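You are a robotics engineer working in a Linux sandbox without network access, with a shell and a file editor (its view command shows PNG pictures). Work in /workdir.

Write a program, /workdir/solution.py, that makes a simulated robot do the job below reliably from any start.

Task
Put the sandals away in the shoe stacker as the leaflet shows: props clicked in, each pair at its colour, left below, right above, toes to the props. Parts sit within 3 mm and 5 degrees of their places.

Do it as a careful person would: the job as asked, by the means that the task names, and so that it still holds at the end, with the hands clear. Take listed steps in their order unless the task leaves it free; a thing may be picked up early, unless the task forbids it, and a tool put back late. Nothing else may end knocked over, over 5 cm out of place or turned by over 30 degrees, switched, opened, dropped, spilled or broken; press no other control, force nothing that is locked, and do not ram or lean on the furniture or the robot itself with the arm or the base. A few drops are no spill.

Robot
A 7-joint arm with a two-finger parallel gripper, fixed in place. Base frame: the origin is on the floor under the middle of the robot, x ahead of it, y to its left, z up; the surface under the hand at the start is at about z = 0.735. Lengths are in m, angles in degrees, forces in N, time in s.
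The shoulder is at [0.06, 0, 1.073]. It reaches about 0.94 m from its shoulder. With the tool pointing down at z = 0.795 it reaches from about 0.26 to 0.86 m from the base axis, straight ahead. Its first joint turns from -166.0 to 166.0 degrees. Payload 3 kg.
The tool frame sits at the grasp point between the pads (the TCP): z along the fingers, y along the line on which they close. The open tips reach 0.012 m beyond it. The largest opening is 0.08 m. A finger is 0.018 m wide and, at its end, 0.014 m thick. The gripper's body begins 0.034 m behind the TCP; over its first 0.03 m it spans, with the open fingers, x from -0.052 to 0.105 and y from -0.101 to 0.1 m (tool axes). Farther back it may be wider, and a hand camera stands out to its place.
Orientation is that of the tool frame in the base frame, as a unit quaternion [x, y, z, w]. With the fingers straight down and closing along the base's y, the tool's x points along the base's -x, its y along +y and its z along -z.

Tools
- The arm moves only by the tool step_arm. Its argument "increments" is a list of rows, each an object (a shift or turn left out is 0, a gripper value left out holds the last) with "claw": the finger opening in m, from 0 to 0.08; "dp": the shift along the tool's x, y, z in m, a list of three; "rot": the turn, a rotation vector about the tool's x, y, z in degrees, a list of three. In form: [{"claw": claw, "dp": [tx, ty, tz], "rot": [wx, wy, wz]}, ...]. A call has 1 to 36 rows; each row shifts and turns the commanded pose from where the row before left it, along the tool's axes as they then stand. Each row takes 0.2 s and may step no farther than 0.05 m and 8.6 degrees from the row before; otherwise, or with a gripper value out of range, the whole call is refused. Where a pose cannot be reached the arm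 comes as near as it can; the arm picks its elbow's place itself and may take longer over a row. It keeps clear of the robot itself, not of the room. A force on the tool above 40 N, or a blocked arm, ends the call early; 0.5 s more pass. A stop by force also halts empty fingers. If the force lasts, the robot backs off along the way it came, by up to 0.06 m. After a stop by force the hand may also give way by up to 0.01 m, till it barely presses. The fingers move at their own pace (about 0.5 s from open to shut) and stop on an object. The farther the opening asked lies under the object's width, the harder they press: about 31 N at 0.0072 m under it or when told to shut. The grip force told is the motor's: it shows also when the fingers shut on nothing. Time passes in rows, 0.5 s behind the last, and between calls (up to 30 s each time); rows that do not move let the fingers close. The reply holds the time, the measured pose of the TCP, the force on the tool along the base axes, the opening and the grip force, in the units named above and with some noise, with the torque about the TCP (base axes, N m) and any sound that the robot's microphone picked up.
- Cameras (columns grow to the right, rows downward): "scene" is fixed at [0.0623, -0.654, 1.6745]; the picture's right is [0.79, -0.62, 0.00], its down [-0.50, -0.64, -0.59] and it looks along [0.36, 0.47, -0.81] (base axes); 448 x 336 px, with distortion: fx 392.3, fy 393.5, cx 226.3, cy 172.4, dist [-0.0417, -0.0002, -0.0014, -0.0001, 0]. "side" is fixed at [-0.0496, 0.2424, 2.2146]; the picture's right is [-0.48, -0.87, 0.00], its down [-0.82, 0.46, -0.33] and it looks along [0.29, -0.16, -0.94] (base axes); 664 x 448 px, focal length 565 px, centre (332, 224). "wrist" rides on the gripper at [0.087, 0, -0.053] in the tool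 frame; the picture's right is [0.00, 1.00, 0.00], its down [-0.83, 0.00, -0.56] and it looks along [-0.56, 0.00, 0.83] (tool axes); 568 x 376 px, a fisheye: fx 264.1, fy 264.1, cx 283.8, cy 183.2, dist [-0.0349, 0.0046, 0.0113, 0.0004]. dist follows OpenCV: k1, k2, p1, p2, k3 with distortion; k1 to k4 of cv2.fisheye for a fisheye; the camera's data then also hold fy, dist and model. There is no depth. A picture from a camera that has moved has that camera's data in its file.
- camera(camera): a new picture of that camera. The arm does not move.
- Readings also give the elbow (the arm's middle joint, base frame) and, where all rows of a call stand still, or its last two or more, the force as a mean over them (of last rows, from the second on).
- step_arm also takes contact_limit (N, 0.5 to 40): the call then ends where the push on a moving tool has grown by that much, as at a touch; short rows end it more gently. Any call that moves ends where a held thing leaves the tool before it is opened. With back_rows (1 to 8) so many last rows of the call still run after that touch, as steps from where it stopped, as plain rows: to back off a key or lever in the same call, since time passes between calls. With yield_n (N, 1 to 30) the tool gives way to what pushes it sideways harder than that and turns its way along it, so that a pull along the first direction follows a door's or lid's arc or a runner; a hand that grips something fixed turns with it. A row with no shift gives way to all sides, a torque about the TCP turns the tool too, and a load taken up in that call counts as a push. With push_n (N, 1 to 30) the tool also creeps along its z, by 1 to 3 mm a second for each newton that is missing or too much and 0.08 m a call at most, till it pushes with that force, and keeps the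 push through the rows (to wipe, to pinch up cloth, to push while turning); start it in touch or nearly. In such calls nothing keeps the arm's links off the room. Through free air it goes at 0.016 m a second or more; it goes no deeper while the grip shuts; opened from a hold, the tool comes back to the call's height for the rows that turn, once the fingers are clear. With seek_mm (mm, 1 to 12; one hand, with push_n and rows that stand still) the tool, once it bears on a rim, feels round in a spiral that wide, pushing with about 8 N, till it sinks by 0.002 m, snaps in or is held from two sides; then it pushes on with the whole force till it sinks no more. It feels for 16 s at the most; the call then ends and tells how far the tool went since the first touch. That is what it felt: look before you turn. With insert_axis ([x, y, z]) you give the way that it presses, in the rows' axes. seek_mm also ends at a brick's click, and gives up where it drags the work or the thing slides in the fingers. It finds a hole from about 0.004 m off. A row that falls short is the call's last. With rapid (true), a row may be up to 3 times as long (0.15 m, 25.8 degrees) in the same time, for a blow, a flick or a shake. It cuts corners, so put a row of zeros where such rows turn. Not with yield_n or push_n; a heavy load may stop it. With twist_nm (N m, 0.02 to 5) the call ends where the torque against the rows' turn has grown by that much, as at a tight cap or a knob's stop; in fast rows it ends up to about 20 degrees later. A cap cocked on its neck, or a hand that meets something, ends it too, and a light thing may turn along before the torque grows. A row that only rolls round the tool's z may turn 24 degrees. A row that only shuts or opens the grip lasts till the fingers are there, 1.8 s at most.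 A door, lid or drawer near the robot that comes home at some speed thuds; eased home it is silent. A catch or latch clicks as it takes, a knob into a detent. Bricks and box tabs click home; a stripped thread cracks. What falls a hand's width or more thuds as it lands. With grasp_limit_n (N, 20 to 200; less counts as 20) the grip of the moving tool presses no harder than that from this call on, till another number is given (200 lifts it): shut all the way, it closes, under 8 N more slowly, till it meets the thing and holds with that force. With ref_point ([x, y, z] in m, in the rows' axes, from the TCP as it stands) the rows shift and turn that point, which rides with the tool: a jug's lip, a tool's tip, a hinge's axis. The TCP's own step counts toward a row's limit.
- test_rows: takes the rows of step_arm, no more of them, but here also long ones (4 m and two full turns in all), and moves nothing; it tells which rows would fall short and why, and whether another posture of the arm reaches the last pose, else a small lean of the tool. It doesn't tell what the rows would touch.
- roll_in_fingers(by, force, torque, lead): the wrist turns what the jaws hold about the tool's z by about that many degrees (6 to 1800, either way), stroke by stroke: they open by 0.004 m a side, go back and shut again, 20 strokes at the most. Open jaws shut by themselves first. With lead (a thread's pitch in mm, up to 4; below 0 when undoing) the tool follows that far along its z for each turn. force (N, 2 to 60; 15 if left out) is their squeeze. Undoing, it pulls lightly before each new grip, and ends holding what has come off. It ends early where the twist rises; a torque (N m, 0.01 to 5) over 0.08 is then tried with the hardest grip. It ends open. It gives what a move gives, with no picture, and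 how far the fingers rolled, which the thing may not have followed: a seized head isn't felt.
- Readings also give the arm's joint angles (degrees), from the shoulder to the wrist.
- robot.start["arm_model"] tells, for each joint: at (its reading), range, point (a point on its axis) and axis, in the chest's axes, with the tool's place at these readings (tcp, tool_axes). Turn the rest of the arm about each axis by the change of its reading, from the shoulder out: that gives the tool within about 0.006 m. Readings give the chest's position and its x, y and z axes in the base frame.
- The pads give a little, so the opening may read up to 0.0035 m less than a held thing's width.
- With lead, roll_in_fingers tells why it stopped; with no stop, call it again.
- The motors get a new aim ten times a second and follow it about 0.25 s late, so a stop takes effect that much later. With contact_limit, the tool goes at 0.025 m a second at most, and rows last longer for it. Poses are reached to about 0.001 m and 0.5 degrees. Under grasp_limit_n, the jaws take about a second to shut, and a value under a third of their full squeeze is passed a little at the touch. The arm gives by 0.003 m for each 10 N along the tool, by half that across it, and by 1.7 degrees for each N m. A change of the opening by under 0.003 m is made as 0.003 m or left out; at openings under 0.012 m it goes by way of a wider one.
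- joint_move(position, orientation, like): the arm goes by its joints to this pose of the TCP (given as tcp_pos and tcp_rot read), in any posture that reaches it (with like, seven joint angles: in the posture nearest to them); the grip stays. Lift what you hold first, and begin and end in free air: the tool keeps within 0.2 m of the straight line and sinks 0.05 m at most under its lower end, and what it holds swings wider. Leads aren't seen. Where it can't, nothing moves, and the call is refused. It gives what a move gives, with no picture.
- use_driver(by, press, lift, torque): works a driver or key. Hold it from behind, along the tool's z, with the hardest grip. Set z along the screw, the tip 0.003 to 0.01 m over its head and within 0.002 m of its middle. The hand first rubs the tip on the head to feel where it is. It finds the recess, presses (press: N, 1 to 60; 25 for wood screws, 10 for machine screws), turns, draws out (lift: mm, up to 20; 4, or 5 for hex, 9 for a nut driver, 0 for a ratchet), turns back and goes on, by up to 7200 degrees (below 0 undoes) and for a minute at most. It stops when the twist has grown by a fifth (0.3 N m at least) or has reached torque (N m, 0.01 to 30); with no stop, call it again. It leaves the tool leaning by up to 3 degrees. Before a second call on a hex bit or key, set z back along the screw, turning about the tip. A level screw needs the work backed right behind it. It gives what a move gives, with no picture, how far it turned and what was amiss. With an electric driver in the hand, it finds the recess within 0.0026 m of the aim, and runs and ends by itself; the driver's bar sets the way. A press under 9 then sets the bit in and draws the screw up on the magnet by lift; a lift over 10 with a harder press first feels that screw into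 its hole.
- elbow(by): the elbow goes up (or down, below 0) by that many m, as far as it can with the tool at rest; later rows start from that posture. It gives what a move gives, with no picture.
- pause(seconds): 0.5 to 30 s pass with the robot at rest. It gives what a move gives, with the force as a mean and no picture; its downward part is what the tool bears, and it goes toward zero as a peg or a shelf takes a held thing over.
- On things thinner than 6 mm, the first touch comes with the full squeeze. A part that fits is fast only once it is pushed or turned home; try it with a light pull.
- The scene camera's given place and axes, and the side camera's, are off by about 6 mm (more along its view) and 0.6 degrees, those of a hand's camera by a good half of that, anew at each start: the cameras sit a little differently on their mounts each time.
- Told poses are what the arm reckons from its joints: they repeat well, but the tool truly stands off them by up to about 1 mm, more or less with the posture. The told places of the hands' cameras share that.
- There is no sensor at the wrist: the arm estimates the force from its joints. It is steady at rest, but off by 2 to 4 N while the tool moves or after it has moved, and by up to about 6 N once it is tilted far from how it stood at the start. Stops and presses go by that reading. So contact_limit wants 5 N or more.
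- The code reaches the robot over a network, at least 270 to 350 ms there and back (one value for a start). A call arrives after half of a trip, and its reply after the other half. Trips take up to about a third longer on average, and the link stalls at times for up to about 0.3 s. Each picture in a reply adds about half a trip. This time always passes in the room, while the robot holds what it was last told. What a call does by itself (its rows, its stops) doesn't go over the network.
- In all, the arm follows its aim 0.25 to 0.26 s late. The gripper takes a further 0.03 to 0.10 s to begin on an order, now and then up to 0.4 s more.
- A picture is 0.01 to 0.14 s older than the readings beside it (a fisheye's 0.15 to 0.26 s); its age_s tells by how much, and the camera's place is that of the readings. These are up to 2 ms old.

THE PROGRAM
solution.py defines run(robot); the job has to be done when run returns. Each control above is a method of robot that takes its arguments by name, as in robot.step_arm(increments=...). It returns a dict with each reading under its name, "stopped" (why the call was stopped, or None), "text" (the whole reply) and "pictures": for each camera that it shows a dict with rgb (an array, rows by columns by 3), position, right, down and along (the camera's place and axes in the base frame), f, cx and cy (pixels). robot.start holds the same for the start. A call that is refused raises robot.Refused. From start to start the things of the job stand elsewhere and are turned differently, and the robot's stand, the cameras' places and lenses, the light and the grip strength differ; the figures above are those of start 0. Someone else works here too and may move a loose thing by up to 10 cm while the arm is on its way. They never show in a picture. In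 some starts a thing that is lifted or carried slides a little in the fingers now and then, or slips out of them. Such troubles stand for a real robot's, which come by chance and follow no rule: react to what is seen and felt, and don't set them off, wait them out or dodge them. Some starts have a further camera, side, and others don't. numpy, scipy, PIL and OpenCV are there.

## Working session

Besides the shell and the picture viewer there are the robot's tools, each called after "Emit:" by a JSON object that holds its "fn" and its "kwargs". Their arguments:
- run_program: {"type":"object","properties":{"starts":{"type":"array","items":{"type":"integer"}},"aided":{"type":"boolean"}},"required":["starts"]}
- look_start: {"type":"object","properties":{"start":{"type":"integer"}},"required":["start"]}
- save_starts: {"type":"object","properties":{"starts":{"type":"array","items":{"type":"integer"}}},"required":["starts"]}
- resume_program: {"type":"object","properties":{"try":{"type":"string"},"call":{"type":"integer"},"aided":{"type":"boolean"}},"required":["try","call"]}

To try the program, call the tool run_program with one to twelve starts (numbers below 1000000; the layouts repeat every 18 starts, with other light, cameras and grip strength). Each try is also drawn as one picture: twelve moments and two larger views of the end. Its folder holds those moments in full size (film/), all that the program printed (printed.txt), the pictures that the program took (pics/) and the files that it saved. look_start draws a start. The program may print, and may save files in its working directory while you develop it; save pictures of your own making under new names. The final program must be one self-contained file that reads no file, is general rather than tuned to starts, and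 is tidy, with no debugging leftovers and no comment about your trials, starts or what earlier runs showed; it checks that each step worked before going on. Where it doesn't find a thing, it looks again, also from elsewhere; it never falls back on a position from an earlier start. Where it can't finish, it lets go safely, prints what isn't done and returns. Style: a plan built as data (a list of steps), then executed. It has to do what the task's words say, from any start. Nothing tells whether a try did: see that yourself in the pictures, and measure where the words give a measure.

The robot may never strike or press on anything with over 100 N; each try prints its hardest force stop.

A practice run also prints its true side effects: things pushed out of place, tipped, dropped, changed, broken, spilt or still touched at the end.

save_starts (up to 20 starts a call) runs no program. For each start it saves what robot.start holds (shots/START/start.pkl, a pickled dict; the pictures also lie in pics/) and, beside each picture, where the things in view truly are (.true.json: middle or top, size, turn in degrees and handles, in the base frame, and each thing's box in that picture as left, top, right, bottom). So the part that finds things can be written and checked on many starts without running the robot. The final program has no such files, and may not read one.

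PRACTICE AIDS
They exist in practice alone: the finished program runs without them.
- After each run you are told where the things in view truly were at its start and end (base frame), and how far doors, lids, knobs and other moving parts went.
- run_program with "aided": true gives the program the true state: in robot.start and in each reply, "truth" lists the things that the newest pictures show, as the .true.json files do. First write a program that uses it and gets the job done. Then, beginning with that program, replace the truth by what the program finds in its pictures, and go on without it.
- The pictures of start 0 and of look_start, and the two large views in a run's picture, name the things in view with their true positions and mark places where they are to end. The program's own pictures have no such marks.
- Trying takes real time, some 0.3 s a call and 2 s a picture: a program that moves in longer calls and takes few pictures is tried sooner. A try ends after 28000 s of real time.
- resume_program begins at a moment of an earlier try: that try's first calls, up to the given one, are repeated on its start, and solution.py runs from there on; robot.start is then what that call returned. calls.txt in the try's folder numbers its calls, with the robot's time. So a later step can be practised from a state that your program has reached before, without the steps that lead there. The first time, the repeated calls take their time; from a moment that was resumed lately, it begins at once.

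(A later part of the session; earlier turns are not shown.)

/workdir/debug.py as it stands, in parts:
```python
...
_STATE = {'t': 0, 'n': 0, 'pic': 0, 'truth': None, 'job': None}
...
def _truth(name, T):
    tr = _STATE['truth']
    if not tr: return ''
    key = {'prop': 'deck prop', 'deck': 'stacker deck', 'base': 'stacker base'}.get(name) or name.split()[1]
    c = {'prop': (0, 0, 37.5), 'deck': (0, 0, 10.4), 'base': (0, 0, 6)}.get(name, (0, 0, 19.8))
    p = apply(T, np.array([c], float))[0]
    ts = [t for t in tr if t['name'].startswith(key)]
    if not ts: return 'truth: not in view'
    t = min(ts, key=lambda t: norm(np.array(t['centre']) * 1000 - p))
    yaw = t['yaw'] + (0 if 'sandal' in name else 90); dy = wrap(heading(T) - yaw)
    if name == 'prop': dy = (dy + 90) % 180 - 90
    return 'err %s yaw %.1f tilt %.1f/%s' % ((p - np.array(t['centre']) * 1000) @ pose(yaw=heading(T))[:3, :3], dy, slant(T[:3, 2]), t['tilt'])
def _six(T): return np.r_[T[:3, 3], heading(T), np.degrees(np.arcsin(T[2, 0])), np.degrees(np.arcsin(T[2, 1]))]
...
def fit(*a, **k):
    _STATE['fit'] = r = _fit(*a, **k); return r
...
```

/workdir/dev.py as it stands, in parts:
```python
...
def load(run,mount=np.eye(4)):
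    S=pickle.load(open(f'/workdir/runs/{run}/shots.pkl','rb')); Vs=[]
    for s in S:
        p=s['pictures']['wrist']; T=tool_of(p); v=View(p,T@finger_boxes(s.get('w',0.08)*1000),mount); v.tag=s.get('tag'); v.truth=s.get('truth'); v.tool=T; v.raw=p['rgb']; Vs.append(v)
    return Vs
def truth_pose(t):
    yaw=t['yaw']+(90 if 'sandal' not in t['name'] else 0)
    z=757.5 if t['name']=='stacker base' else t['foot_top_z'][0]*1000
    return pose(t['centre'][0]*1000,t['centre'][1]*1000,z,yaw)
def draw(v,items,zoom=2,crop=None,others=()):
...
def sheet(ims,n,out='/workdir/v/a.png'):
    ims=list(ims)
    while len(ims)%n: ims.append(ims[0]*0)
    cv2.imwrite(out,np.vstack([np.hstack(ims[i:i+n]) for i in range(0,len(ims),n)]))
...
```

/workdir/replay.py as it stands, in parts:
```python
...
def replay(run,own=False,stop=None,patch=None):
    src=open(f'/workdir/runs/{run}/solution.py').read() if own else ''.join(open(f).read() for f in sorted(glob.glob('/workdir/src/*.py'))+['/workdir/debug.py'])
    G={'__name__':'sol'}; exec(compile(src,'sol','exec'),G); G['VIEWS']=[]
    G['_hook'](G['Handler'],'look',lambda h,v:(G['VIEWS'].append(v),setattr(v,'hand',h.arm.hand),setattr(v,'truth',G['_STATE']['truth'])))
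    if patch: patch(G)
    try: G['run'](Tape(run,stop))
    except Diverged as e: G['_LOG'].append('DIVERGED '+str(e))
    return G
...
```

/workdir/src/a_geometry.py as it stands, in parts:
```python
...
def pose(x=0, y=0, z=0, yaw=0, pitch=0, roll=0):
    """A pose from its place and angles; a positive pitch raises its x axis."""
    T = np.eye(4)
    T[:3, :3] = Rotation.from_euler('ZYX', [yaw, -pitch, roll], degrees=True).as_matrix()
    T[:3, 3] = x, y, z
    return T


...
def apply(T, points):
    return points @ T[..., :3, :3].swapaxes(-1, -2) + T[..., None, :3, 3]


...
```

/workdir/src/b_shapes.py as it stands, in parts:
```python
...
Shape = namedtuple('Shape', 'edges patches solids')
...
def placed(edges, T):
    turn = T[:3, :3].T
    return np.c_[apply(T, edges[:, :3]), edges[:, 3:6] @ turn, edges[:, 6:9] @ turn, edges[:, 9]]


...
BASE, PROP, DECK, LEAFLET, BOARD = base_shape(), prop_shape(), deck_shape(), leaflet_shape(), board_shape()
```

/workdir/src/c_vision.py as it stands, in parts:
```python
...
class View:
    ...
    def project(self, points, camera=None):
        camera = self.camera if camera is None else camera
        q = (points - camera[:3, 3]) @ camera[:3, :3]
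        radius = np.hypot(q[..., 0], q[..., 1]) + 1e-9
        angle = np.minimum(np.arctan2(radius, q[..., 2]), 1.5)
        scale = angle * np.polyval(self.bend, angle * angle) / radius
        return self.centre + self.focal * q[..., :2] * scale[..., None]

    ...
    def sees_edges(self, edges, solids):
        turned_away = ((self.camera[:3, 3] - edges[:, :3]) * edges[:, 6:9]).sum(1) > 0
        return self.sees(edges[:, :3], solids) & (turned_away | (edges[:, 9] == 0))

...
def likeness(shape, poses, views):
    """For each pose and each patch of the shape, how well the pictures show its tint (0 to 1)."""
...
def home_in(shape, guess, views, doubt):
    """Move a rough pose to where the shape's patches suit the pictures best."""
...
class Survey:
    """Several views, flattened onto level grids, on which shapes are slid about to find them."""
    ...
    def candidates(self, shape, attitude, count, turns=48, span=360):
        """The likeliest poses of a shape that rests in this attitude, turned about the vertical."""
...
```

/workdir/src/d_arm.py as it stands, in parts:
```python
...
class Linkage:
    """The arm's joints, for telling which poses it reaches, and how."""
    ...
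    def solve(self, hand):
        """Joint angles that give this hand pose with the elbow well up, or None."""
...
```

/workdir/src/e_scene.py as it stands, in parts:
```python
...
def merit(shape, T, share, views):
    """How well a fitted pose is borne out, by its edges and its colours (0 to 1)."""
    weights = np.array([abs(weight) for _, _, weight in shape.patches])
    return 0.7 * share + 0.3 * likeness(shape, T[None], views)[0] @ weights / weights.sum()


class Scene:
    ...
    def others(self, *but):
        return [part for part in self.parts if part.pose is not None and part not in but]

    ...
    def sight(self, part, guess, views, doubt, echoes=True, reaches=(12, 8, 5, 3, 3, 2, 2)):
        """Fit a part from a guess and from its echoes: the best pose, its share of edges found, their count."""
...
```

```bash
cd /workdir; wc runs/008_start0/log.txt; head -110 runs/008_start0/log.txt
```

```text
  470  9483 52351 runs/008_start0/log.txt
[  0 p0   0.0] SURVEY
[  4 p1   5.2] find_base True (array([497.4,  -7.1, 757.5,   0.1,   0. ,   0. ]), 'err [0.4 0.9 0.5] yaw 0.1 tilt 0.0/0') 0.8s
[ 22 p7  35.9] calibrate True [-1.7, -0.72, -1.38, -0.05, -0.03, 0.18] [496.9  -8.8 757.9  -0.    0.    0. ] err [-0.1 -0.8  0.9] yaw -0.0 tilt 0.0/0
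[ 22 p7  35.9] colours True [108.2 102.9  91. ] {'red': 100, 'yellow': 0, 'blue': -100}
[ 22 p7  35.9]    base (array([ 0. , -0. ,  0. ,  0. , -0.1,  0.1]), 'err [-0.1 -0.8  0.9] yaw -0.0 tilt 0.1/0') share 0.93 n 4595
[ 22 p7  35.9] board True [-48.7   0.5 -14.5   0.   -0.    0.1] [193.5  18.8 -21.9  -1.2  -0.    0.1]
[ 22 p7  35.9] search False 11 9.4s
[ 22 p7  35.9] search True 12 12.8s
[ 22 p7  35.9]       prop (array([-178.8, -135.2,  -15. ,   89.8,   -0.1,   -0.2]), '', 'err [-0.9 -1.   0.4] yaw -0.2 tilt 0.2/0')
[ 22 p7  35.9]       prop (array([-179.1, -210.3,  -15.2,  -90.7,    0.3,   -0.1]), '', 'err [0.9 0.9 0.2] yaw -0.7 tilt 0.3/0')
[ 22 p7  35.9]       prop (array([-340.1,  134.3,  -11.8, -176.3,   42. ,    4. ]), '', 'err [139.7  66.   -6.2] yaw -86.3 tilt 42.3/0')
[ 22 p7  35.9]       deck (array([-179.6,   40.3,  -14.9,  -90. ,   -0.1,    3.1]), '', 'err [ 0.6 -0.2  0.3] yaw -0.0 tilt 3.1/0')
[ 22 p7  35.9]       deck (array([   0.2, -216.5,  -12.7,    0. ,   -0.1,    6.6]), '', 'err [ 0.1 -2.5  2.5] yaw 0.0 tilt 6.6/0')
[ 22 p7  35.9]       deck (array([  0. , 216. , -11.5,  -0.1,  -0.1,  -7. ]), '', 'err [-0.   0.5  3.7] yaw -0.1 tilt 7.0/0')
[ 22 p7  35.9]       left red sandal (array([  90.1, -431.8,  -17. ,  -50.9,   -0.6,   -0.1]), '', 'err [ 2.1 -0.2 -2.3] yaw 0.1 tilt 0.6/0')
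[ 22 p7  35.9]       right red sandal (array([ -6.6, 338.1, -14.1, -86.9,  -0. ,  -1. ]), '', 'err [1.8 1.6 0.6] yaw 0.1 tilt 1.0/0')
[ 22 p7  35.9]       left yellow sandal (array([-162.5,  408.9,  -14.8,  -97.4,    0. ,   -0.2]), '', 'err [ 1.8  0.8 -0.2] yaw 0.6 tilt 0.2/0')
[ 22 p7  35.9]       right yellow sandal (array([-176.5, -409.7,  -16.5,  117.9,    0.2,   -0.4]), '', 'err [-0.7  0.  -1.9] yaw -0.1 tilt 0.5/0')
[ 22 p7  35.9]       left blue sandal (array([ 130.9,  311.6,  -14.7, -178. ,    0.2,   -1.3]), '', 'err [ 0.1  0.6 -0. ] yaw -0.0 tilt 1.3/0')
[ 22 p7  35.9]       right blue sandal (array([ -50. , -357.4,  -14.9,   90.9,   -0.6,   -0.1]), '', 'err [-0.   0.1 -0.2] yaw -0.1 tilt 0.6/0')
[ 22 p7  35.9] STEP prop red
[ 22 p7  35.9]  approach prop [-178.8 -135.2  -15.   -90.2    0.1    0.2] grip [  0.   0.  52.  -0. -12.   0.] 80
[ 26 p8  67.3]    sight prop share 0.80 n 173 merit 0.80 moved [-0.3 -0.   0.1  0.   0.3  0.3] err [0.8 1.  0.5] yaw 0.2 tilt 0.3/0
[ 26 p8  67.3]    sight prop share 0.92 n 175 merit 0.86 moved [ 0.5  0.1  0.   0.1 -0.2  0.5] err [1.3 0.9 0.2] yaw -0.2 tilt 0.4/0
[ 26 p8  67.3]    sight deck share 1.00 n 88 merit 0.81 moved [-0.   0.7  0.3 -0.1 -0.4  0.1] err [0.5 0.5 0.7] yaw 0.0 tilt 3.0/0
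[ 26 p8  67.3]    sight deck share 0.83 n 206 merit 0.83 moved [-0.3 -0.8 -0.2  0.1 -0.1  0.1] err [-0.2 -3.3  2.2] yaw 0.2 tilt 6.7/0
[ 33 p8  75.5]    settled in 5 [-0.48, -0.21, 0.23, 0.34, -0.25, 0.11]
[ 35 p8  80.3]  picked [ 0.   0.4 -0.6 -0.   0.2 -0.1] w 69.7 f 31.2 [  5.   6. -30. 166.  46.  20.  20.]
[ 38 p9  85.7]    sight prop share 0.90 n 70 merit 0.75 moved [ 1.  -1.2  0.5 -0.2  0.2  0.1] err [ 1.5 -1.4  0.8] yaw 0.2 tilt 0.3/1
[ 38 p9  85.7]    load [ 1.3 -1.5  1.  -0.2  0.   0.2]
[ 38 p9  85.7]    base None share 0.00 n 0
[ 38 p9  85.7] TROUBLE <run_path>.Trouble: the base is not where it was [597.3  92.  843.3   0.  -12.2  -0.1] w 69.7
[ 41 p9  94.2]    >> step_arm ['stopped in row 8: the force on the tool changed by as much as was asked; the commanded pose now lies on the ro'] F [1.6, -0.3, 1.2]
[ 41 p9  94.2]  lowered True [-0.1  0.   0.3  0.1  0.1 -0.2]
[ 44 p9  99.1] SURVEY
[ 62 p15 129.5]    base (array([-0.1, -0. , -0.1,  0. , -0.1,  0. ]), 'err [-0.1 -0.8  0.8] yaw -0.0 tilt 0.1/0') share 0.93 n 4601
[ 62 p15 129.5]    sight deck share 0.83 n 1214 merit 0.83 moved [ 0.1  0.2 -0.2 -0.2  0.  -0. ] 
[ 62 p15 129.5]    sight prop share 0.60 n 209 merit 0.64 moved [ 0.1 -0.5  0.   0.2 -0.2 -0.1] 
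[ 62 p15 129.5]    sight deck share 0.85 n 1221 merit 0.87 moved [-0.1 -0.   0.3  1.  -0.1 -0. ] 
[ 62 p15 129.5]    sight right red sandal share 0.99 n 283 merit 0.90 moved [-0.2  0.3 -0.4  0.3 -0.  -0.1] 
[ 62 p15 129.5]    sight prop share 0.79 n 671 merit 0.79 moved [-1.1  2.5 -1.   0.2 -0.1 -0.4] 
[ 62 p15 129.5]    sight left blue sandal share 0.93 n 329 merit 0.87 moved [-0.3 -0.4 -0.2 -0.   0.   0. ] 
[ 62 p15 129.5]    sight left yellow sandal share 0.95 n 209 merit 0.91 moved [-0.5 -0.1 -0.6 -0.4 -0.   0. ] 
[ 62 p15 129.5]    sight right blue sandal share 0.96 n 239 merit 0.88 moved [-0.1  0.   0.  -0.1 -0.1 -0. ] 
[ 62 p15 129.5]    sight deck share 0.93 n 1204 merit 0.94 moved [ 0.1 -0.1 -0.1  0.8 -0.1  0. ] 
[ 62 p15 129.5]    sight prop share 0.71 n 438 merit 0.74 moved [ 0.3 -0.1 -0.  -0.1  0.   0.2] 
[ 62 p15 129.5]    sight right yellow sandal share 0.88 n 205 merit 0.84 moved [ 0.1  0.5 -0.4  0.5 -0.7 -0.2] 
[ 62 p15 129.5]    sight left red sandal share 0.96 n 209 merit 0.84 moved [ 0.5 -0.2  0.2  0.1 -0.3 -0.3] 
[ 62 p15 129.5]       prop (array([-177.3, -134.7,  -15.1,  -90.3,   -0.3,    0.3]), '', 'err [0.7 1.4 0.3] yaw -0.3 tilt 0.4/0')
[ 62 p15 129.5]       prop (array([-179.1, -210.6,  -15.2,  -90.5,    0.3,   -0.2]), '', 'err [1.3 0.9 0.1] yaw -0.5 tilt 0.3/0')
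[ 62 p15 129.5]       prop (array([-340.1,  134.9,  -11.8, -176.3,   42.2,    4.2]), '', 'err [139.7  65.3  -6.3] yaw -86.3 tilt 42.5/0')
[ 62 p15 129.5]       deck (array([-179.6,   40.2,  -15.1,  -90. ,   -0. ,    3.9]), '', 'err [ 0.6 -0.4  0.2] yaw -0.0 tilt 3.9/0')
[ 62 p15 129.5]       deck (array([   0.1, -216.6,  -12.4,    0. ,    0. ,    7.5]), '', 'err [-0.  -2.7  2.7] yaw 0.0 tilt 7.5/0')
[ 62 p15 129.5]       deck (array([  0.2, 216.2, -11.7,  -0.1,  -0.1,  -7.2]), '', 'err [0.1 0.7 3.5] yaw -0.1 tilt 7.2/0')
[ 62 p15 129.5]       left red sandal (array([  90.3, -432.3,  -16.8,  -51.2,   -0.3,   -0. ]), '', 'err [ 2.5 -0.4 -2.1] yaw -0.2 tilt 0.3/0')
[ 62 p15 129.5]       right red sandal (array([ -6.3, 338.3, -14.5, -86.9,   0. ,  -0.7]), '', 'err [1.6 1.7 0.1] yaw 0.1 tilt 0.7/0')
[ 62 p15 129.5]       left yellow sandal (array([-162.4,  409.4,  -15.5,  -97.4,    0.1,   -0.6]), '', 'err [ 1.3  0.8 -0.8] yaw 0.6 tilt 0.6/0')
[ 62 p15 129.5]       right yellow sandal (array([-176.9, -409.9,  -16.9,  117.7,    0.9,    0.1]), '', 'err [-0.9  0.3 -2.2] yaw -0.3 tilt 0.9/0')
[ 62 p15 129.5]       left blue sandal (array([ 131.3,  312. ,  -14.9, -178. ,    0.1,   -1.3]), '', 'err [-0.2  0.3 -0.3] yaw -0.0 tilt 1.3/0')
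[ 62 p15 129.5]       right blue sandal (array([ -49.9, -357.5,  -14.8,   90.9,   -0.5,   -0.2]), '', 'err [-0.1  0.1 -0.2] yaw -0.1 tilt 0.6/0')
[ 62 p15 129.5] STEP prop red
[ 62 p15 129.5]  approach prop [-177.3 -134.7  -15.1  -90.3   -0.3    0.3] grip [  0.   0.  52.  -0. -12.   0.] 80
[ 66 p16 138.4]    sight prop share 0.79 n 173 merit 0.80 moved [ 0.1  0.3  0.1 -0.  -0.1  0.2] err [0.8 1.7 0.4] yaw -0.2 tilt 0.3/0
[ 66 p16 138.4]    sight prop share 0.94 n 175 merit 0.87 moved [ 0.2  0.4  0.   0.2 -0.1  0.3] err [1.4 1.2 0.2] yaw -0.2 tilt 0.3/0
[ 66 p16 138.4]    sight deck share 0.87 n 102 merit 0.75 moved [ 0.1  1.1  0.3 -0.2 -0.5  0.1] err [0.6 0.7 0.6] yaw 0.1 tilt 3.7/0
[ 66 p16 138.4]    sight deck share 0.80 n 205 merit 0.80 moved [-0.2 -0.6 -0.1 -0.2  0.  -0. ] err [-0.2 -3.3  2.6] yaw 0.0 tilt 7.3/0
[ 73 p16 146.9]    settled in 5 [0.42, 0.11, -0.58, -0.18, -0.26, -0.35]
[ 75 p16 151.4]  picked [-0.4 -0.1 -0.   0.1  0.2  0.3] w 69.7 f 30.6 [ 13.   6. -37. 166.  48.  20.  19.]
[ 78 p17 156.7]    sight prop share 0.91 n 69 merit 0.75 moved [ 0.4 -1.3  1.  -0.3  0.2  0.4] err [ 1.9 -0.9  0.2] yaw 0.1 tilt 0.2/0
[ 78 p17 156.7]    load [ 1.  -1.3  1.  -0.5  0.   0.1]
[ 78 p17 156.7]    base None share 0.00 n 0
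[ 78 p17 156.7] TROUBLE <run_path>.Trouble: the base is not where it was [597.9  91.  842.8   0.1 -12.1   0.2] w 69.7
[ 81 p17 165.4]    >> step_arm ['stopped in row 9: the force on the tool changed by as much as was asked; the commanded pose now lies on the ro'] F [-0.1, -0.7, 2.6]
[ 81 p17 165.4]  lowered True [ 0.3  0.6 -0.  -0.2 -0.3 -0.1]
[ 84 p17 170.4] SURVEY
[102 p23 201.1]    base (array([-0. , -0.1, -0. ,  0. , -0.1,  0. ]), 'err [-0.2 -0.9  0.8] yaw 0.0 tilt 0.1/0') share 0.93 n 4609
[102 p23 201.1]    sight deck share 0.82 n 1215 merit 0.81 moved [-0.1 -0.3  0.1 -0.  -0.   0.1] 
[102 p23 201.1]    sight prop share 0.60 n 206 merit 0.64 moved [ 0.1 -1.1  0.1  0.3  0.1  0.2] 
[102 p23 201.1]    sight deck share 0.85 n 1210 merit 0.87 moved [-0.  -0.2 -0.1  0.1  0.  -0. ] 
[102 p23 201.1]    sight prop share 0.79 n 674 merit 0.80 moved [-0.7  1.9 -1.   0.4 -0.1 -0.5] 
[102 p23 201.1]    sight right red sandal share 0.99 n 284 merit 0.89 moved [ 0.2 -0.2 -0.   0.1 -0.1 -0. ] 
[102 p23 201.1]    sight right blue sandal share 0.95 n 239 merit 0.87 moved [-0.2  0.1 -0.2 -0.1  0.  -0. ] 
[102 p23 201.1]    sight left blue sandal share 0.92 n 334 merit 0.83 moved [ 0.3  0.4  0.1 -0.2 -0.1  0.1] 
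[102 p23 201.1]    sight deck share 0.94 n 1203 merit 0.95 moved [-0.  -0.   0.1  0.8  0.1 -0. ] 
[102 p23 201.1]    sight prop share 0.72 n 441 merit 0.74 moved [ 0.2 -0.3 -0.3 -0.1 -0.2 -0.2] 
[102 p23 201.1]    sight left yellow sandal share 0.95 n 208 merit 0.90 moved [ 0.4 -0.3 -0.2 -0.3 -0.2  0.1] 
[102 p23 201.1]    sight left red sandal share 0.95 n 207 merit 0.82 moved [ 0.3 -0.  -0.2 -0.1 -0.2  0.2] 
[102 p23 201.1]    sight right yellow sandal share 0.88 n 205 merit 0.83 moved [-0.1  0.4 -0.5  0.4  0.  -0. ] 
[102 p23 201.1]       prop (array([-176. , -135. ,  -15.1,  -90.4,   -0.1,    0.1]), '', 'err [0.9 0.8 0.2] yaw -0.4 tilt 0.1/0')
[102 p23 201.1]       prop (array([-179.4, -210.7,  -15.5,  -90.8,    0.4,   -0.3]), '', 'err [ 1.3  0.7 -0.2] yaw -0.8 tilt 0.5/0')
[102 p23 201.1]       prop (array([-340.2,  136.1,  -11.7, -175.9,   42.1,    4.2]), '', 'err [140.2  63.1  -6.2] yaw -85.9 tilt 42.5/0')
[102 p23 201.1]       deck (array([-179.6,   40.3,  -14.9,  -90. ,   -0.1,    4.7]), '', 'err [ 0.6 -0.6  0.3] yaw -0.0 tilt 4.7/0')
[102 p23 201.1]       deck (array([   0.1, -216.6,  -12.5,    0. ,   -0. ,    7.6]), '', 'err [-0.  -2.9  2.6] yaw 0.0 tilt 7.6/0')
[102 p23 201.1]       deck (array([  0.1, 216. , -11.6,  -0. ,  -0.1,  -7.2]), '', 'err [-0.   0.4  3.6] yaw -0.0 tilt 7.2/0')
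[102 p23 201.1]       left red sandal (array([  90.5, -432.5,  -17. ,  -50.9,   -0.1,   -0.1]), '', 'err [ 2.7 -0.5 -2.3] yaw 0.1 tilt 0.2/0')
[102 p23 201.1]       right red sandal (array([ -6.4, 338.2, -14.5, -87. ,   0.1,  -0.5]), '', 'err [1.7 1.5 0.1] yaw 0.0 tilt 0.5/0')
[102 p23 201.1]       left yellow sandal (array([-162.7,  409.1,  -15.7,  -97.3,    0.2,   -0.9]), '', 'err [ 1.7  0.7 -1. ] yaw 0.7 tilt 1.0/0')
[102 p23 201.1]       right yellow sandal (array([-177.2, -410.1,  -17.4,  117.7,    0.9,    0.5]), '', 'err [-1.   0.6 -2.7] yaw -0.3 tilt 1.0/0')
[102 p23 201.1]       left blue sandal (array([ 131. ,  311.7,  -14.8, -177.9,    0.2,   -1.5]), '', 'err [ 0.1  0.7 -0.1] yaw 0.1 tilt 1.5/0')
[102 p23 201.1]       right blue sandal (array([ -50. , -357.7,  -15. ,   90.8,   -0.6,   -0.3]), '', 'err [-0.3  0.2 -0.3] yaw -0.2 tilt 0.6/0')
[102 p23 201.1] STEP prop red
[102 p23 201.1]  approach prop [-176.  -135.   -15.1  -90.4   -0.1    0.1] grip [  0.   0.  52.  -0. -12.   0.] 80
[106 p24 210.2]    sight prop share 0.80 n 173 merit 0.80 moved [-0.2  0.3 -0.   0.2  0.1  0.5] err [0.8 0.9 0.2] yaw 0.1 tilt 0.4/0
[106 p24 210.2]    sight prop share 0.93 n 175 merit 0.85 moved [ 0.2  0.3  0.1  0.3 -0.1  0.5] err [ 1.5  0.8 -0.1] yaw -0.2 tilt 0.5/0
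[106 p24 210.2]    sight deck share 0.87 n 101 merit 0.72 moved [ 0.1  0.8  0.4 -0.2 -0.5  0.2] err [0.6 0.2 0.8] yaw 0.1 tilt 4.5/0
[106 p24 210.2]    sight deck share 0.80 n 204 merit 0.81 moved [-0.5 -0.6 -0.2 -0.4  0.   0. ] err [-0.5 -3.4  2.3] yaw 0.0 tilt 7.2/0
[108 p24 213.6]    settled in 0 [-0.04, 0.19, -0.14, 0.02, -0.03, -0.02]
[110 p24 218.3]  picked [-1.   0.2 -0.  -0.1 -0.1 -0. ] w 69.7 f 30.5 [ 26.   8. -48. 165.  52.  22.  16.]
[113 p25 223.6]    sight prop share 0.93 n 70 merit 0.77 moved [ 0.2 -1.1  0.7 -0.5  0.1  0.1] err [ 1.2 -1.4  0.9] yaw -0.0 tilt 0.2/0
[113 p25 223.6]    load [ 1.1 -1.2  0.5 -0.4  0.2  0.1]
```

```bash
cd /workdir && grep -n -v "sight \|       " runs/008_start0/log.txt | sed -n '75,140p' | cut -c1-220; python3 - <<'E'
from dev import *
s=pickle.load(open('shots/0/start.pkl','rb')); L=Linkage(s); print(L.low,L.high); print(L.points)
for z in (756,776,795,820,850,880,920,1000):
    row=[]
    for yaw in (0,90,180):
      for r in range(180,420,10):
        q=L.solve(pose(60+r,0,z,yaw))
        if q is not None: row.append((r,q.round().astype(int).tolist())); break
    print(z,row)
E
```

```text
233:[236 p49 456.1] SURVEY
234:[254 p55 486.8]    base (array([ 0.1, -0.1,  0.1, -0. , -0.1,  0. ]), 'err [-0.  -0.9  1. ] yaw -0.0 tilt 0.1/0') share 0.88 n 4583
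259:[254 p55 486.8] STEP prop red
260:[254 p55 486.8]  approach prop [-174.3  212.9  -14.5   90.3    0.4   -0.2] grip [ 0.  0. 52. -0.  0.  0.] 80
264:[265 p56 505.5]    settled in 5 [-0.14, 0.35, -0.35, -0.3, -0.11, -0.02]
265:[267 p56 509.7]  picked [-0.1  0.3  0.6  0.1  0.5  0.1] w 69.7 f 30.9 [ 38.   7.  -0. 166.  -3.   7. -50.]
267:[270 p57 514.7]    load [ 2.7 -0.6  0.6  0.1 -0.8  0.2]
268:[270 p57 514.7]    base None share 0.00 n 0
269:[270 p57 514.7] TROUBLE <run_path>.Trouble: the base is not where it was [598.5  91.1 843.1   0.2  -0.5   0.1] w 69.7
270:[273 p57 523.0]    >> step_arm ['stopped in row 8: the force on the tool changed by as much as was asked; the commanded pose now lies on the ro'] F [1.0, -1.3, -0.7]
271:[273 p57 523.0]  lowered True [ 0.5 -0.4 -0.2  0.2 -0.2 -0.2]
272:[276 p57 528.2] SURVEY
273:[294 p63 558.6]    base (array([-0.1,  0. , -0. ,  0. , -0.1,  0.1]), 'err [-0.1 -0.9  0.9] yaw -0.0 tilt 0.1/0') share 0.88 n 4595
298:[294 p63 558.6] STEP prop red
299:[294 p63 558.6]  approach prop [-174.   213.4  -14.1   90.     0.3    0.1] grip [ 0.  0. 52. -0.  0.  0.] 80
303:[305 p64 577.8]    settled in 5 [0.68, -0.23, -0.14, 0.34, -0.09, 0.12]
304:[307 p64 582.4]  picked [ 0.5  0.2  0.6 -0.4 -0.2  0.1] w 69.7 f 31.3 [ 38.   8.  -1. 166.  -4.   6. -50.]
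305:[309 p64 587.4]    >> step_arm ['stopped in row 18: the held thing left the tool; the commanded pose is now the measured one'] F [0.9, -1.6, -0.3]
306:[309 p64 587.4] TROUBLE <run_path>.Trouble: it slipped out of the fingers [595.3  90.5 844.3   0.8  -0.1  -0.2] w 0.0
307:[312 p64 592.0] SURVEY
308:[330 p70 621.1]    base (array([ 0. , -0.1, -0. , -0. , -0.1,  0. ]), 'err [-0.1 -0.9  0.8] yaw -0.0 tilt 0.1/0') share 0.85 n 4588
320:[330 p70 621.1] search False 11 1.2s
321:[330 p70 621.1] search True 12 15.9s
334:[330 p70 621.1] STEP prop red
335:[330 p70 621.1] stopover (array([  7.1,   0. ,  56. ,  -0. , -78. ,   0. ]), array([  51.4, -274.4,  -14.8,   90. ,    0.1,    0. ])) 1.5s
336:[330 p70 621.1]  approach prop [-22.6 -25.8   7.7 136.5  88.9  -0.9] grip [  7.1   0.   56.   -0.  -78.    0. ] 80
338:[341 p71 659.1]    settled in 5 [-0.38, 0.81, 0.36, 0.33, -0.1, 0.06]
339:[343 p71 663.9]  picked [ 0.4 -0.5 -0.6 -0.3 -0.1  0.1] w 69.4 f 30.3 [   4.   25.  -13.  135.   24.   32. -166.]
340:[345 p71 666.4]    >> step_arm ['stopped in row 6: the held thing left the tool; the commanded pose is now the measured one'] F [1.4, -1.6, -0.3]
341:[345 p71 666.4] TROUBLE <run_path>.Trouble: it slipped out of the fingers [516.  -75.9 848.9 135.3  10.6   0.4] w 0.0
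342:[348 p71 671.0] SURVEY
343:[366 p77 702.8]    base (array([-0. ,  0.1, -0. ,  0. , -0.1,  0. ]), 'err [-0.1 -0.8  0.8] yaw 0.0 tilt 0.1/0') share 0.86 n 4605
355:[366 p77 702.8] search False 11 2.4s
356:[366 p77 702.8] search True 12 16.5s
369:[366 p77 702.8] STEP prop red
370:[366 p77 702.8] stopover (array([  8.,   0.,  56.,  -0., -68.,   0.]), array([-173.6,  200.5,  -14.3,   90. ,    0.1,    0. ])) 1.4s
371:[366 p77 702.8]  approach prop [ -1.2 -44.3   7.6 136.2  89.2  -0.6] grip [  8.   0.  56.  -0. -68.   0.] 80
373:[372 p78 738.2]    settled in 0 [-0.21, 0.26, 0.05, -0.04, -0.22, 0.06]
374:[374 p78 742.8]  picked [ 0.2  0.5 -0.1  0.1  0.2  0.2] w 69.4 f 31.2 [ -17.   30.    3.  125.   13.   46. -161.]
376:[377 p79 749.8]    load [-1.1 -1.6  0.1 -0.4 -0.6 -0.1]
377:[382 p79 756.0]    settled in 5 [0.28, 0.7, 0.02, -0.15, -0.06, 0.27]
378:[383 p79 758.2]    >> step_arm ['stopped in row 5: the force on the tool changed by as much as was asked; the commanded pose now lies on the ro'] F [1.8, -3.4, -0.3]
379:[384 p79 759.6] STEP prop red
380:[384 p79 759.6]  approach prop [-173.5  200.7  -14.7   89.9   -0.1   -0. ] grip [ 0.  0. 52. -0.  0.  0.] 80
384:[395 p80 774.0]    settled in 5 [-0.09, 1.0, -0.13, 0.21, -0.36, -0.21]
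385:[397 p80 778.7]  picked [-0.4 -0.9 -0.  -0.2  0.  -0.2] w 69.7 f 30.7 [ 23.   7.   9. 167. -16.   6. -42.]
387:[400 p81 783.8]    load [ 2.2 -0.7 -0.4  0.1 -0.1  0.4]
388:[400 p81 783.8]    base None share 0.00 n 0
389:[400 p81 783.8] TROUBLE <run_path>.Trouble: the base is not where it was [597.7  91.6 844.8   0.1  -0.   -0.3] w 69.7
390:[403 p81 791.9]    >> step_arm ['stopped in row 7: the force on the tool changed by as much as was asked; the commanded pose now lies on the ro'] F [-0.2, -1.1, 4.5]
391:[403 p81 791.9]  lowered True [ 0.6  0.8 -0.2  0.1 -0.2  0.3]
392:[406 p81 797.7] SURVEY
393:[424 p87 827.6]    base (array([ 0. ,  0. ,  0.1, -0. , -0.1,  0. ]), 'err [-0.1 -0.8  0.9] yaw 0.0 tilt 0.1/0') share 0.92 n 4599
418:[424 p87 827.6] STEP prop red
419:[424 p87 827.6]  approach prop [-172.2  201.3  -14.8   89.5    0.3    0.1] grip [ 0.  0. 52. -0.  0.  0.] 80
423:[435 p88 845.7]    settled in 5 [0.05, 0.23, 0.07, -0.25, 0.14, -0.01]
424:[437 p88 850.0]  picked [-0.3  0.6  0.4  0.4 -0.  -0. ] w 69.4 f 31.0 [ 17.   7.  14. 167. -17.   6. -42.]
426:[440 p89 855.1]    load [ 2.3 -0.5  0.8 -0.1 -0.5 -0.2]
427:[440 p89 855.1]    base None share 0.00 n 0
428:[440 p89 855.1] TROUBLE <run_path>.Trouble: the base is not where it was [598.6  93.3 845.5   0.5   0.2   0.2] w 69.4
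429:[443 p89 863.5]    >> step_arm ['stopped in row 8: the force on the tool changed by as much as was asked; the commanded pose now lies on the ro'] F [0.9, -1.8, -0.1]
430:[443 p89 863.5]  lowered True [-1.  -0.1 -0.2 -0.2 -0.2 -0.2]
431:[446 p89 868.5] SURVEY
432:[464 p95 898.8]    base (array([ 0.1,  0.1, -0.1, -0. , -0.1,  0.1]), 'err [-0.  -0.7  0.8] yaw -0.0 tilt 0.1/0') share 0.92 n 4598
457:[464 p95 898.8] STEP prop red
458:[464 p95 898.8]  approach prop [-171.5  200.6  -14.4   89.4    0.3   -0.2] grip [ 0.  0. 52. -0.  0.  0.] 80
[-161.  -96. -161.   42. -161.  -30. -206.] [161.  96. 161. 171. 161. 176. 116.]
[[  60.     0.2 1073. ]
 [  60.     0.2 1073. ]
 [ -24.7  -16.5 1377. ]
 [  50.9  -43.2 1396.6]
 [ 411.5 -139.9 1274.9]
 [ 411.5 -139.9 1274.9]
 [ 497.1 -159.8 1167.8]]
756 [(230, [-44, 32, 56, 171, 70, -28, -60]), (230, [-44, 32, 56, 171, 70, -28, -150]), (280, [-6, 17, 14, 171, 29, -8, -202])]
776 [(180, [37, 11, -12, 171, 123, 3, -98]), (180, [37, 11, -12, 171, 123, 3, -188]), (290, [4, 10, 4, 171, 30, -2, -202])]
795 [(180, [-20, 8, 41, 171, 126, -6, -106]), (180, [-20, 8, 41, 171, 126, -6, -195]), (300, [25, 6, -18, 171, 26, 4, -198])]
820 [(180, [-75, 13, 93, 171, 128, -16, -110]), (180, [-75, 13, 94, 171, 127, -16, -199]), (320, [0, 0, 0, 170, 0, 11, -180])]
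850 [(280, [-59, -43, 82, 171, 73, 45, -47]), (280, [-59, -43, 82, 171, 73, 45, -137]), (310, [-39, -12, 47, 171, 28, 20, -199])]
880 [(280, [-57, -59, 78, 171, 73, 61, -47]), (280, [-57, -59, 78, 171, 73, 61, -137]), (310, [-32, -21, 40, 171, 29, 28, -199])]
920 [(270, [-58, -83, 74, 171, 73, 86, -49]), (270, [-58, -83, 74, 171, 73, 85, -139]), (300, [-33, -35, 42, 171, 35, 42, -204])]
1000 [(230, [-58, -96, 55, 171, 56, 101, -50]), (230, [-58, -96, 55, 171, 56, 101, -140]), (270, [-18, -52, 20, 171, 18, 60, -194])]
```

View /workdir/runs/008_start0/film.png

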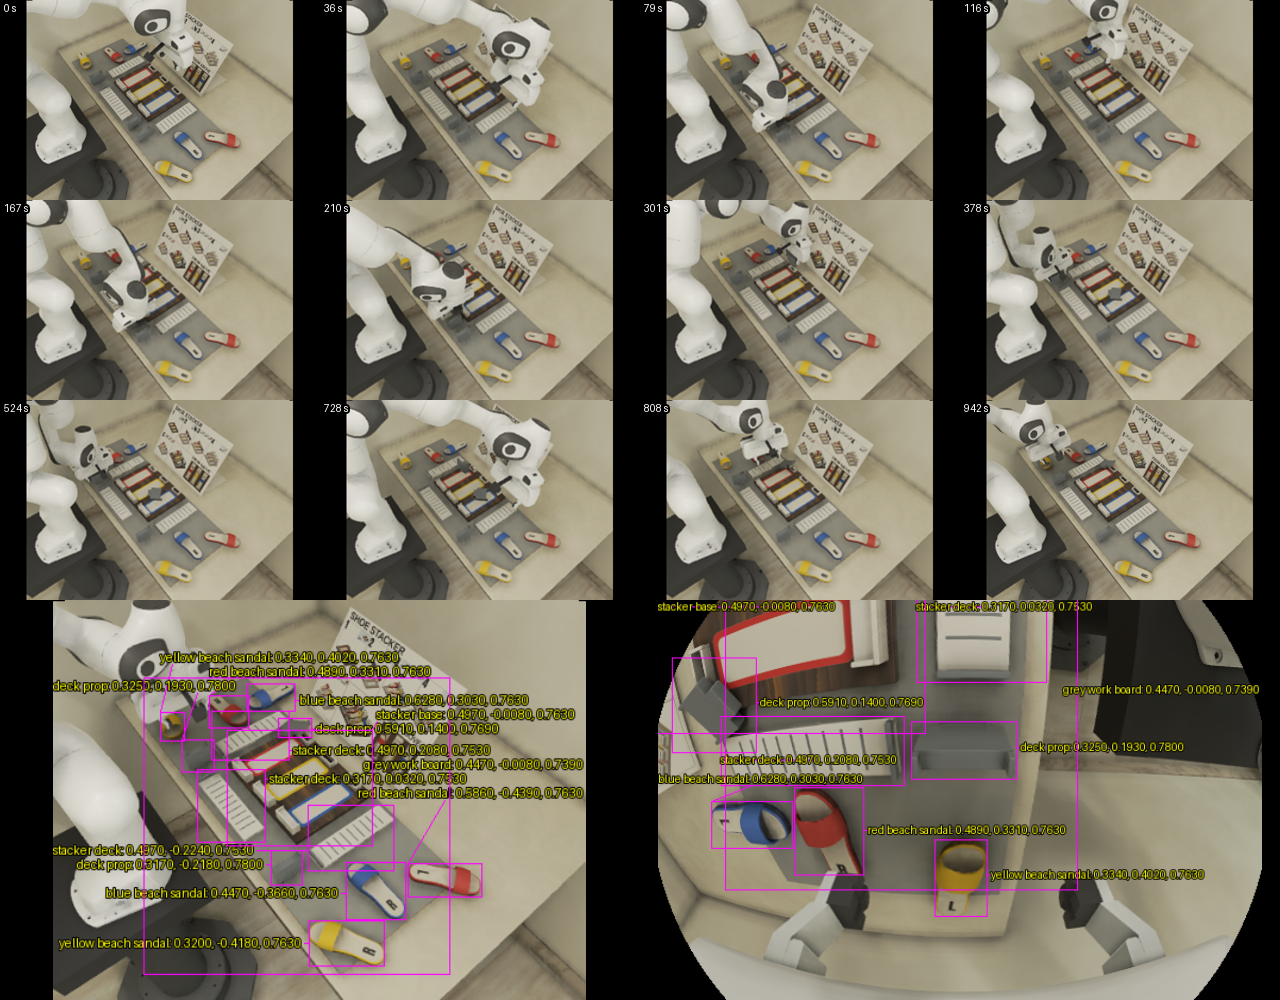

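```bash
cd /workdir && cat > t9.py <<'E'
from replay import *
import dev
G=replay('008_start0',True,stop=7); globals().update(G)
job=_STATE['job']; sc=job.scene
for v in VIEWS: v.raw=v.rgb.astype(np.uint8)
pickle.dump(None,open('/dev/null','wb'))
ims=[dev.draw(v,[(p.kind.shape,p.pose) for p in sc.others()],zoom=1) for v in VIEWS[1:7]]
ims=[cv2.resize(i,None,fx=1.3,fy=1.3) for i in ims]
dev.sheet(ims,2)
E
python3 t9.py
```

```text
calls 22 pics 7 time 35.9
```

View /workdir/v/a.png

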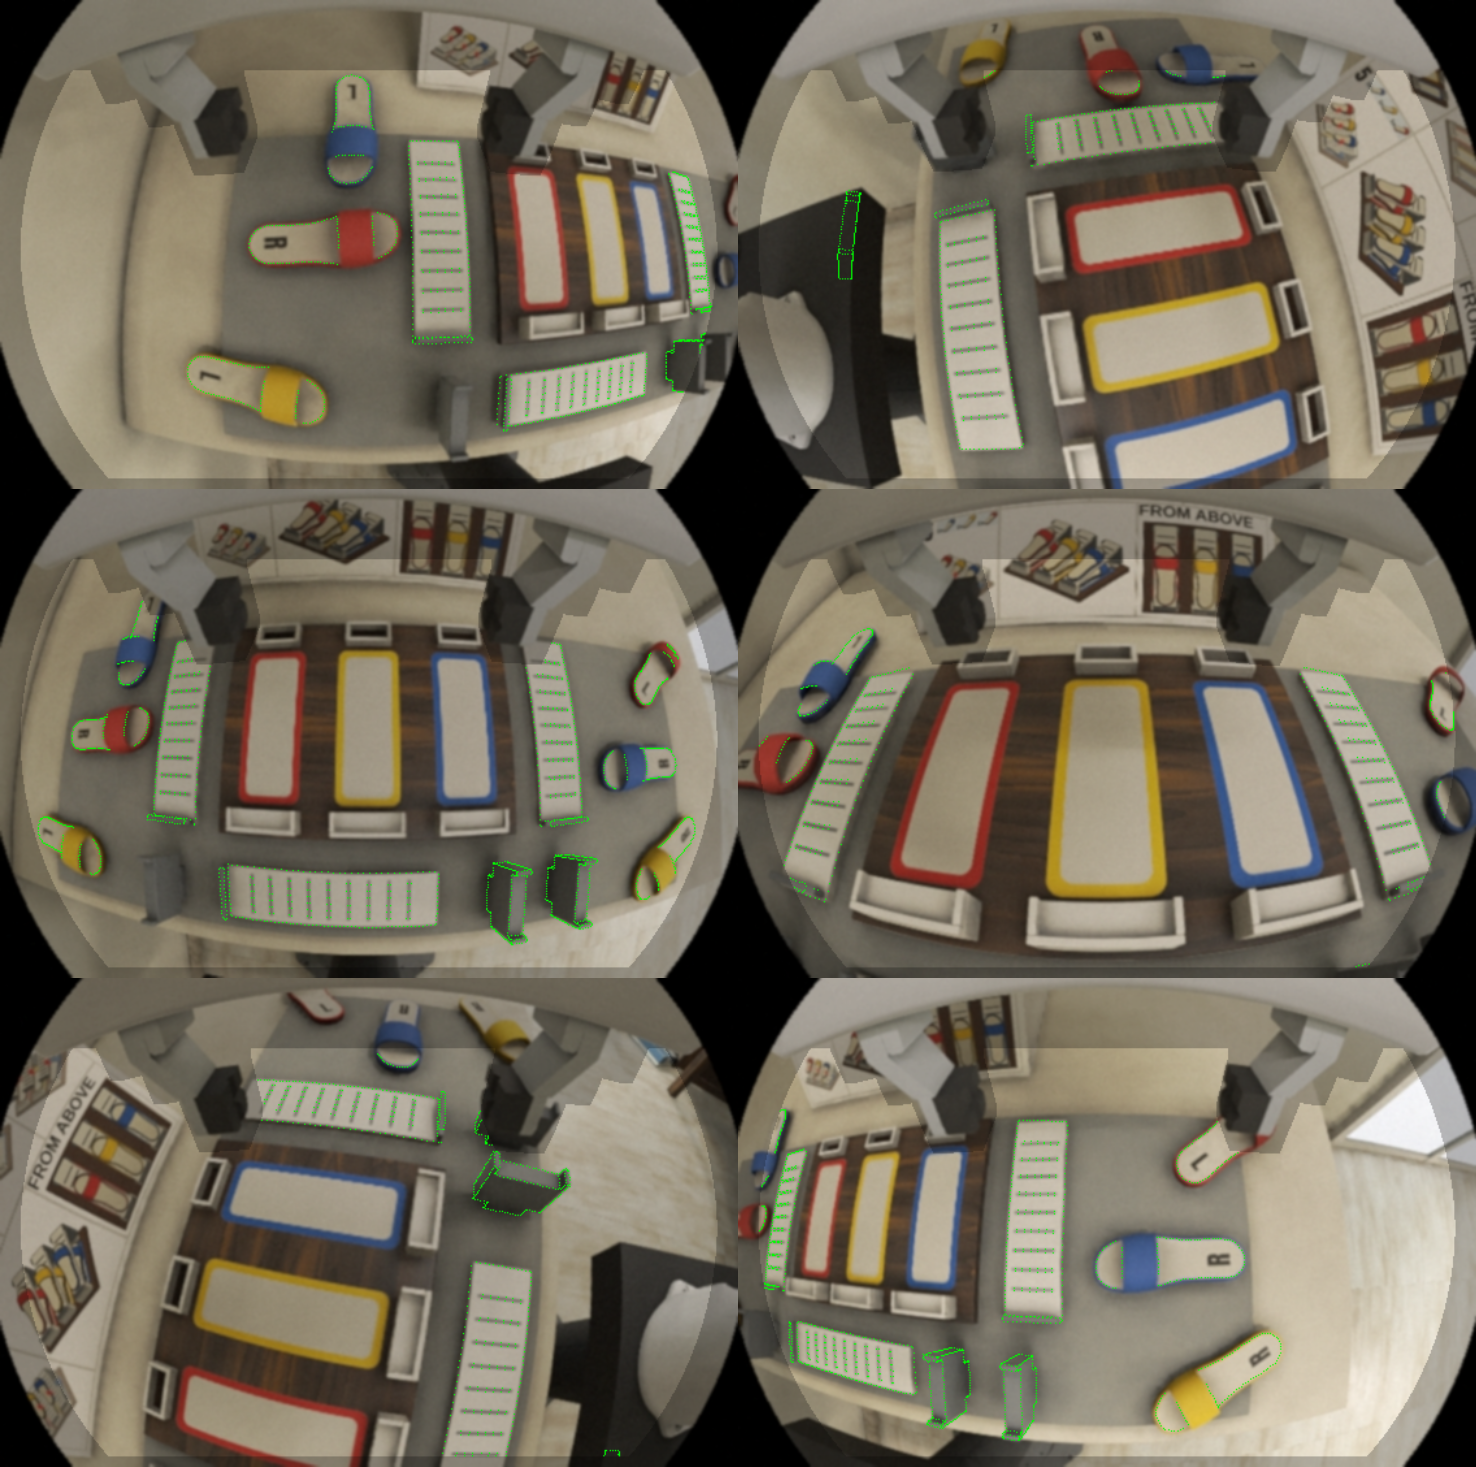

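```bash
cd /workdir && cat > t9.py <<'E'
from replay import *
import dev
G=replay('008_start0',True,stop=7); globals().update(G)
job=_STATE['job']; sc=job.scene
for v in VIEWS: v.raw=v.rgb.astype(np.uint8)
tr={(t['name'],tuple(t['centre'])):t for v in VIEWS for t in v.truth}.values()
D=[dev.truth_pose(t) for t in tr if t['name']=='stacker deck']
D=[pose(-0.1,-0.8,0.5)@d for d in D]
left=max(D,key=lambda T:T[1,3])
ims=[]
for k in (2,3,4):
    ims.append(dev.draw(VIEWS[k],[(DECK,left)],zoom=4,crop=(60,70)))
for k in (2,3,4):
    sh=Shape(DECK.edges[:1],[],DECK.solids); 
    im=dev.draw(VIEWS[k],[(DECK,left)],zoom=4,crop=(60,70)); v=VIEWS[k]
    P=apply(left,DECK.edges[:,:3]); c=v.project(P[v.sees_edges(placed(DECK.edges,left),left@DECK.solids)]).mean(0); o=np.clip((c-(60,70)).astype(int),0,[568-120,376-140])
    ims.append(cv2.resize(np.clip(v.rgb[o[1]:o[1]+140,o[0]:o[0]+120,::-1]*1.3,0,255).astype(np.uint8),None,fx=4,fy=4,interpolation=cv2.INTER_CUBIC)[::-1,::-1])
dev.sheet(ims,3)
views=VIEWS[1:7]
S=Survey(views,sc.board,(300,600)); part=sc.parts[2]; part.pose=None
P=[dev.truth_pose(t) for t in tr if 'prop' in t['name']]
for m,T in S.candidates(PROP,np.eye(4),10):
    d=np.array((4,4,1.5,1.5,1.5,5)); T1=home_in(PROP,T,views,d); T2,sh,n=sc.sight(part,T1,views,d)
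    print(round(m,2),_six(inv(sc.base)@T),_six(inv(sc.base)@T1),_six(inv(sc.base)@T2),round(sh,2),n,likeness(PROP,T2[None],views).round(2).tolist(),round(merit(PROP,T2,sh,views),2))
for T in P:
    T2,sh,n=fit(PROP,T,views,(2,2,1,1,1,2),reaches=(3,2,2)); print('true',_six(inv(sc.base)@T2),sh,n,likeness(PROP,T2[None],views).round(2).tolist())
E
python3 t9.py
```

```text
calls 22 pics 7 time 35.9
1.41 [-180.7 -135.5  -14.6  -97.5   -0.1   -0. ] [-179.7 -136.3  -14.4  -90.1    0.6    0.1] [-178.8 -135.2  -15.   -90.2    0.1    0.2] 0.8 663 [[0.9300000071525574, 0.6399999856948853]] 0.81
1.41 [-180.7 -135.5  -14.6   82.5    0.1    0. ] [-179.6 -136.3  -14.3   89.9   -0.6   -0.2] [-178.8 -135.2  -15.    89.8   -0.1   -0.2] 0.8 663 [[0.9200000166893005, 0.6399999856948853]] 0.81
1.34 [-336.7  -51.5  -14.5    0.    -0.     0.1] [-328.8  -53.   -15.4    0.2   -1.2    0.2] [-327.6  -56.5  -15.6   -0.4   -1.5    0.6] 0.18 364 [[0.9399999976158142, 0.2199999988079071]] 0.34
1.34 [-336.7  -51.5  -14.5 -180.     0.    -0.1] [-328.8  -53.2  -15.4 -179.6    1.1   -0.1] [-327.5  -56.6  -15.5  179.6    1.5   -0.5] 0.18 364 [[0.949999988079071, 0.2199999988079071]] 0.34
1.31 [-180.7 -207.5  -14.7   90.     0.1    0. ] [-179.6 -208.   -13.9   91.5    0.    -0.3] [-179.1 -210.3  -15.2   89.3   -0.3    0. ] 0.7 424 [[0.8899999856948853, 0.6600000262260437]] 0.74
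1.31 [-180.7 -207.5  -14.7  -90.    -0.1   -0. ] [-179.7 -208.   -13.8  -88.4   -0.1    0.1] [-179.1 -210.3  -15.2  -90.7    0.3   -0.1] 0.7 424 [[0.8899999856948853, 0.6600000262260437]] 0.73
1.27 [-320.7  -67.5  -14.5 -127.5   -0.    -0. ] [-323.9  -66.1  -14.5 -131.3   -0.2    0. ] [-323.1  -76.4  -13.9 -131.5   -0.9   -0.4] 0.19 284 [[0.800000011920929, 0.28999999165534973]] 0.32
1.27 [-320.7  -67.5  -14.5   52.5    0.     0. ] [-323.9  -66.2  -14.6   48.6   -0.1   -0.1] [-323.6  -76.7  -13.9   48.1    0.6    0.4] 0.19 281 [[0.800000011920929, 0.2800000011920929]] 0.32
1.25 [-336.7  132.5  -14.3 -180.     0.    -0.1] [-332.8  133.6  -14.9 -179.1    0.5   -0.1] [-328.   133.5  -15.6 -179.9    0.8   -0.1] 0.2 217 [[0.8100000023841858, 0.2800000011920929]] 0.33
1.25 [-336.7  132.5  -14.3    0.    -0.     0.1] [-333.1  133.9  -15.2    1.5   -0.5    0.1] [-328.3  133.8  -15.9    0.1   -1.     0.1] 0.2 216 [[0.8100000023841858, 0.27000001072883606]] 0.33
true [-178.5  211.7  -14.4   89.7    0.3   -0. ] 0.7427720226726041 471 [[0.8100000023841858, 0.6299999952316284]]
true [-178.9 -135.1  -15.    89.8    0.    -0.1] 0.8006758836182274 661 [[0.9200000166893005, 0.6399999856948853]]
true [-179.2 -210.3  -15.3   89.3   -0.2    0.1] 0.6728072114566873 452 [[0.8899999856948853, 0.6600000262260437]]
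```

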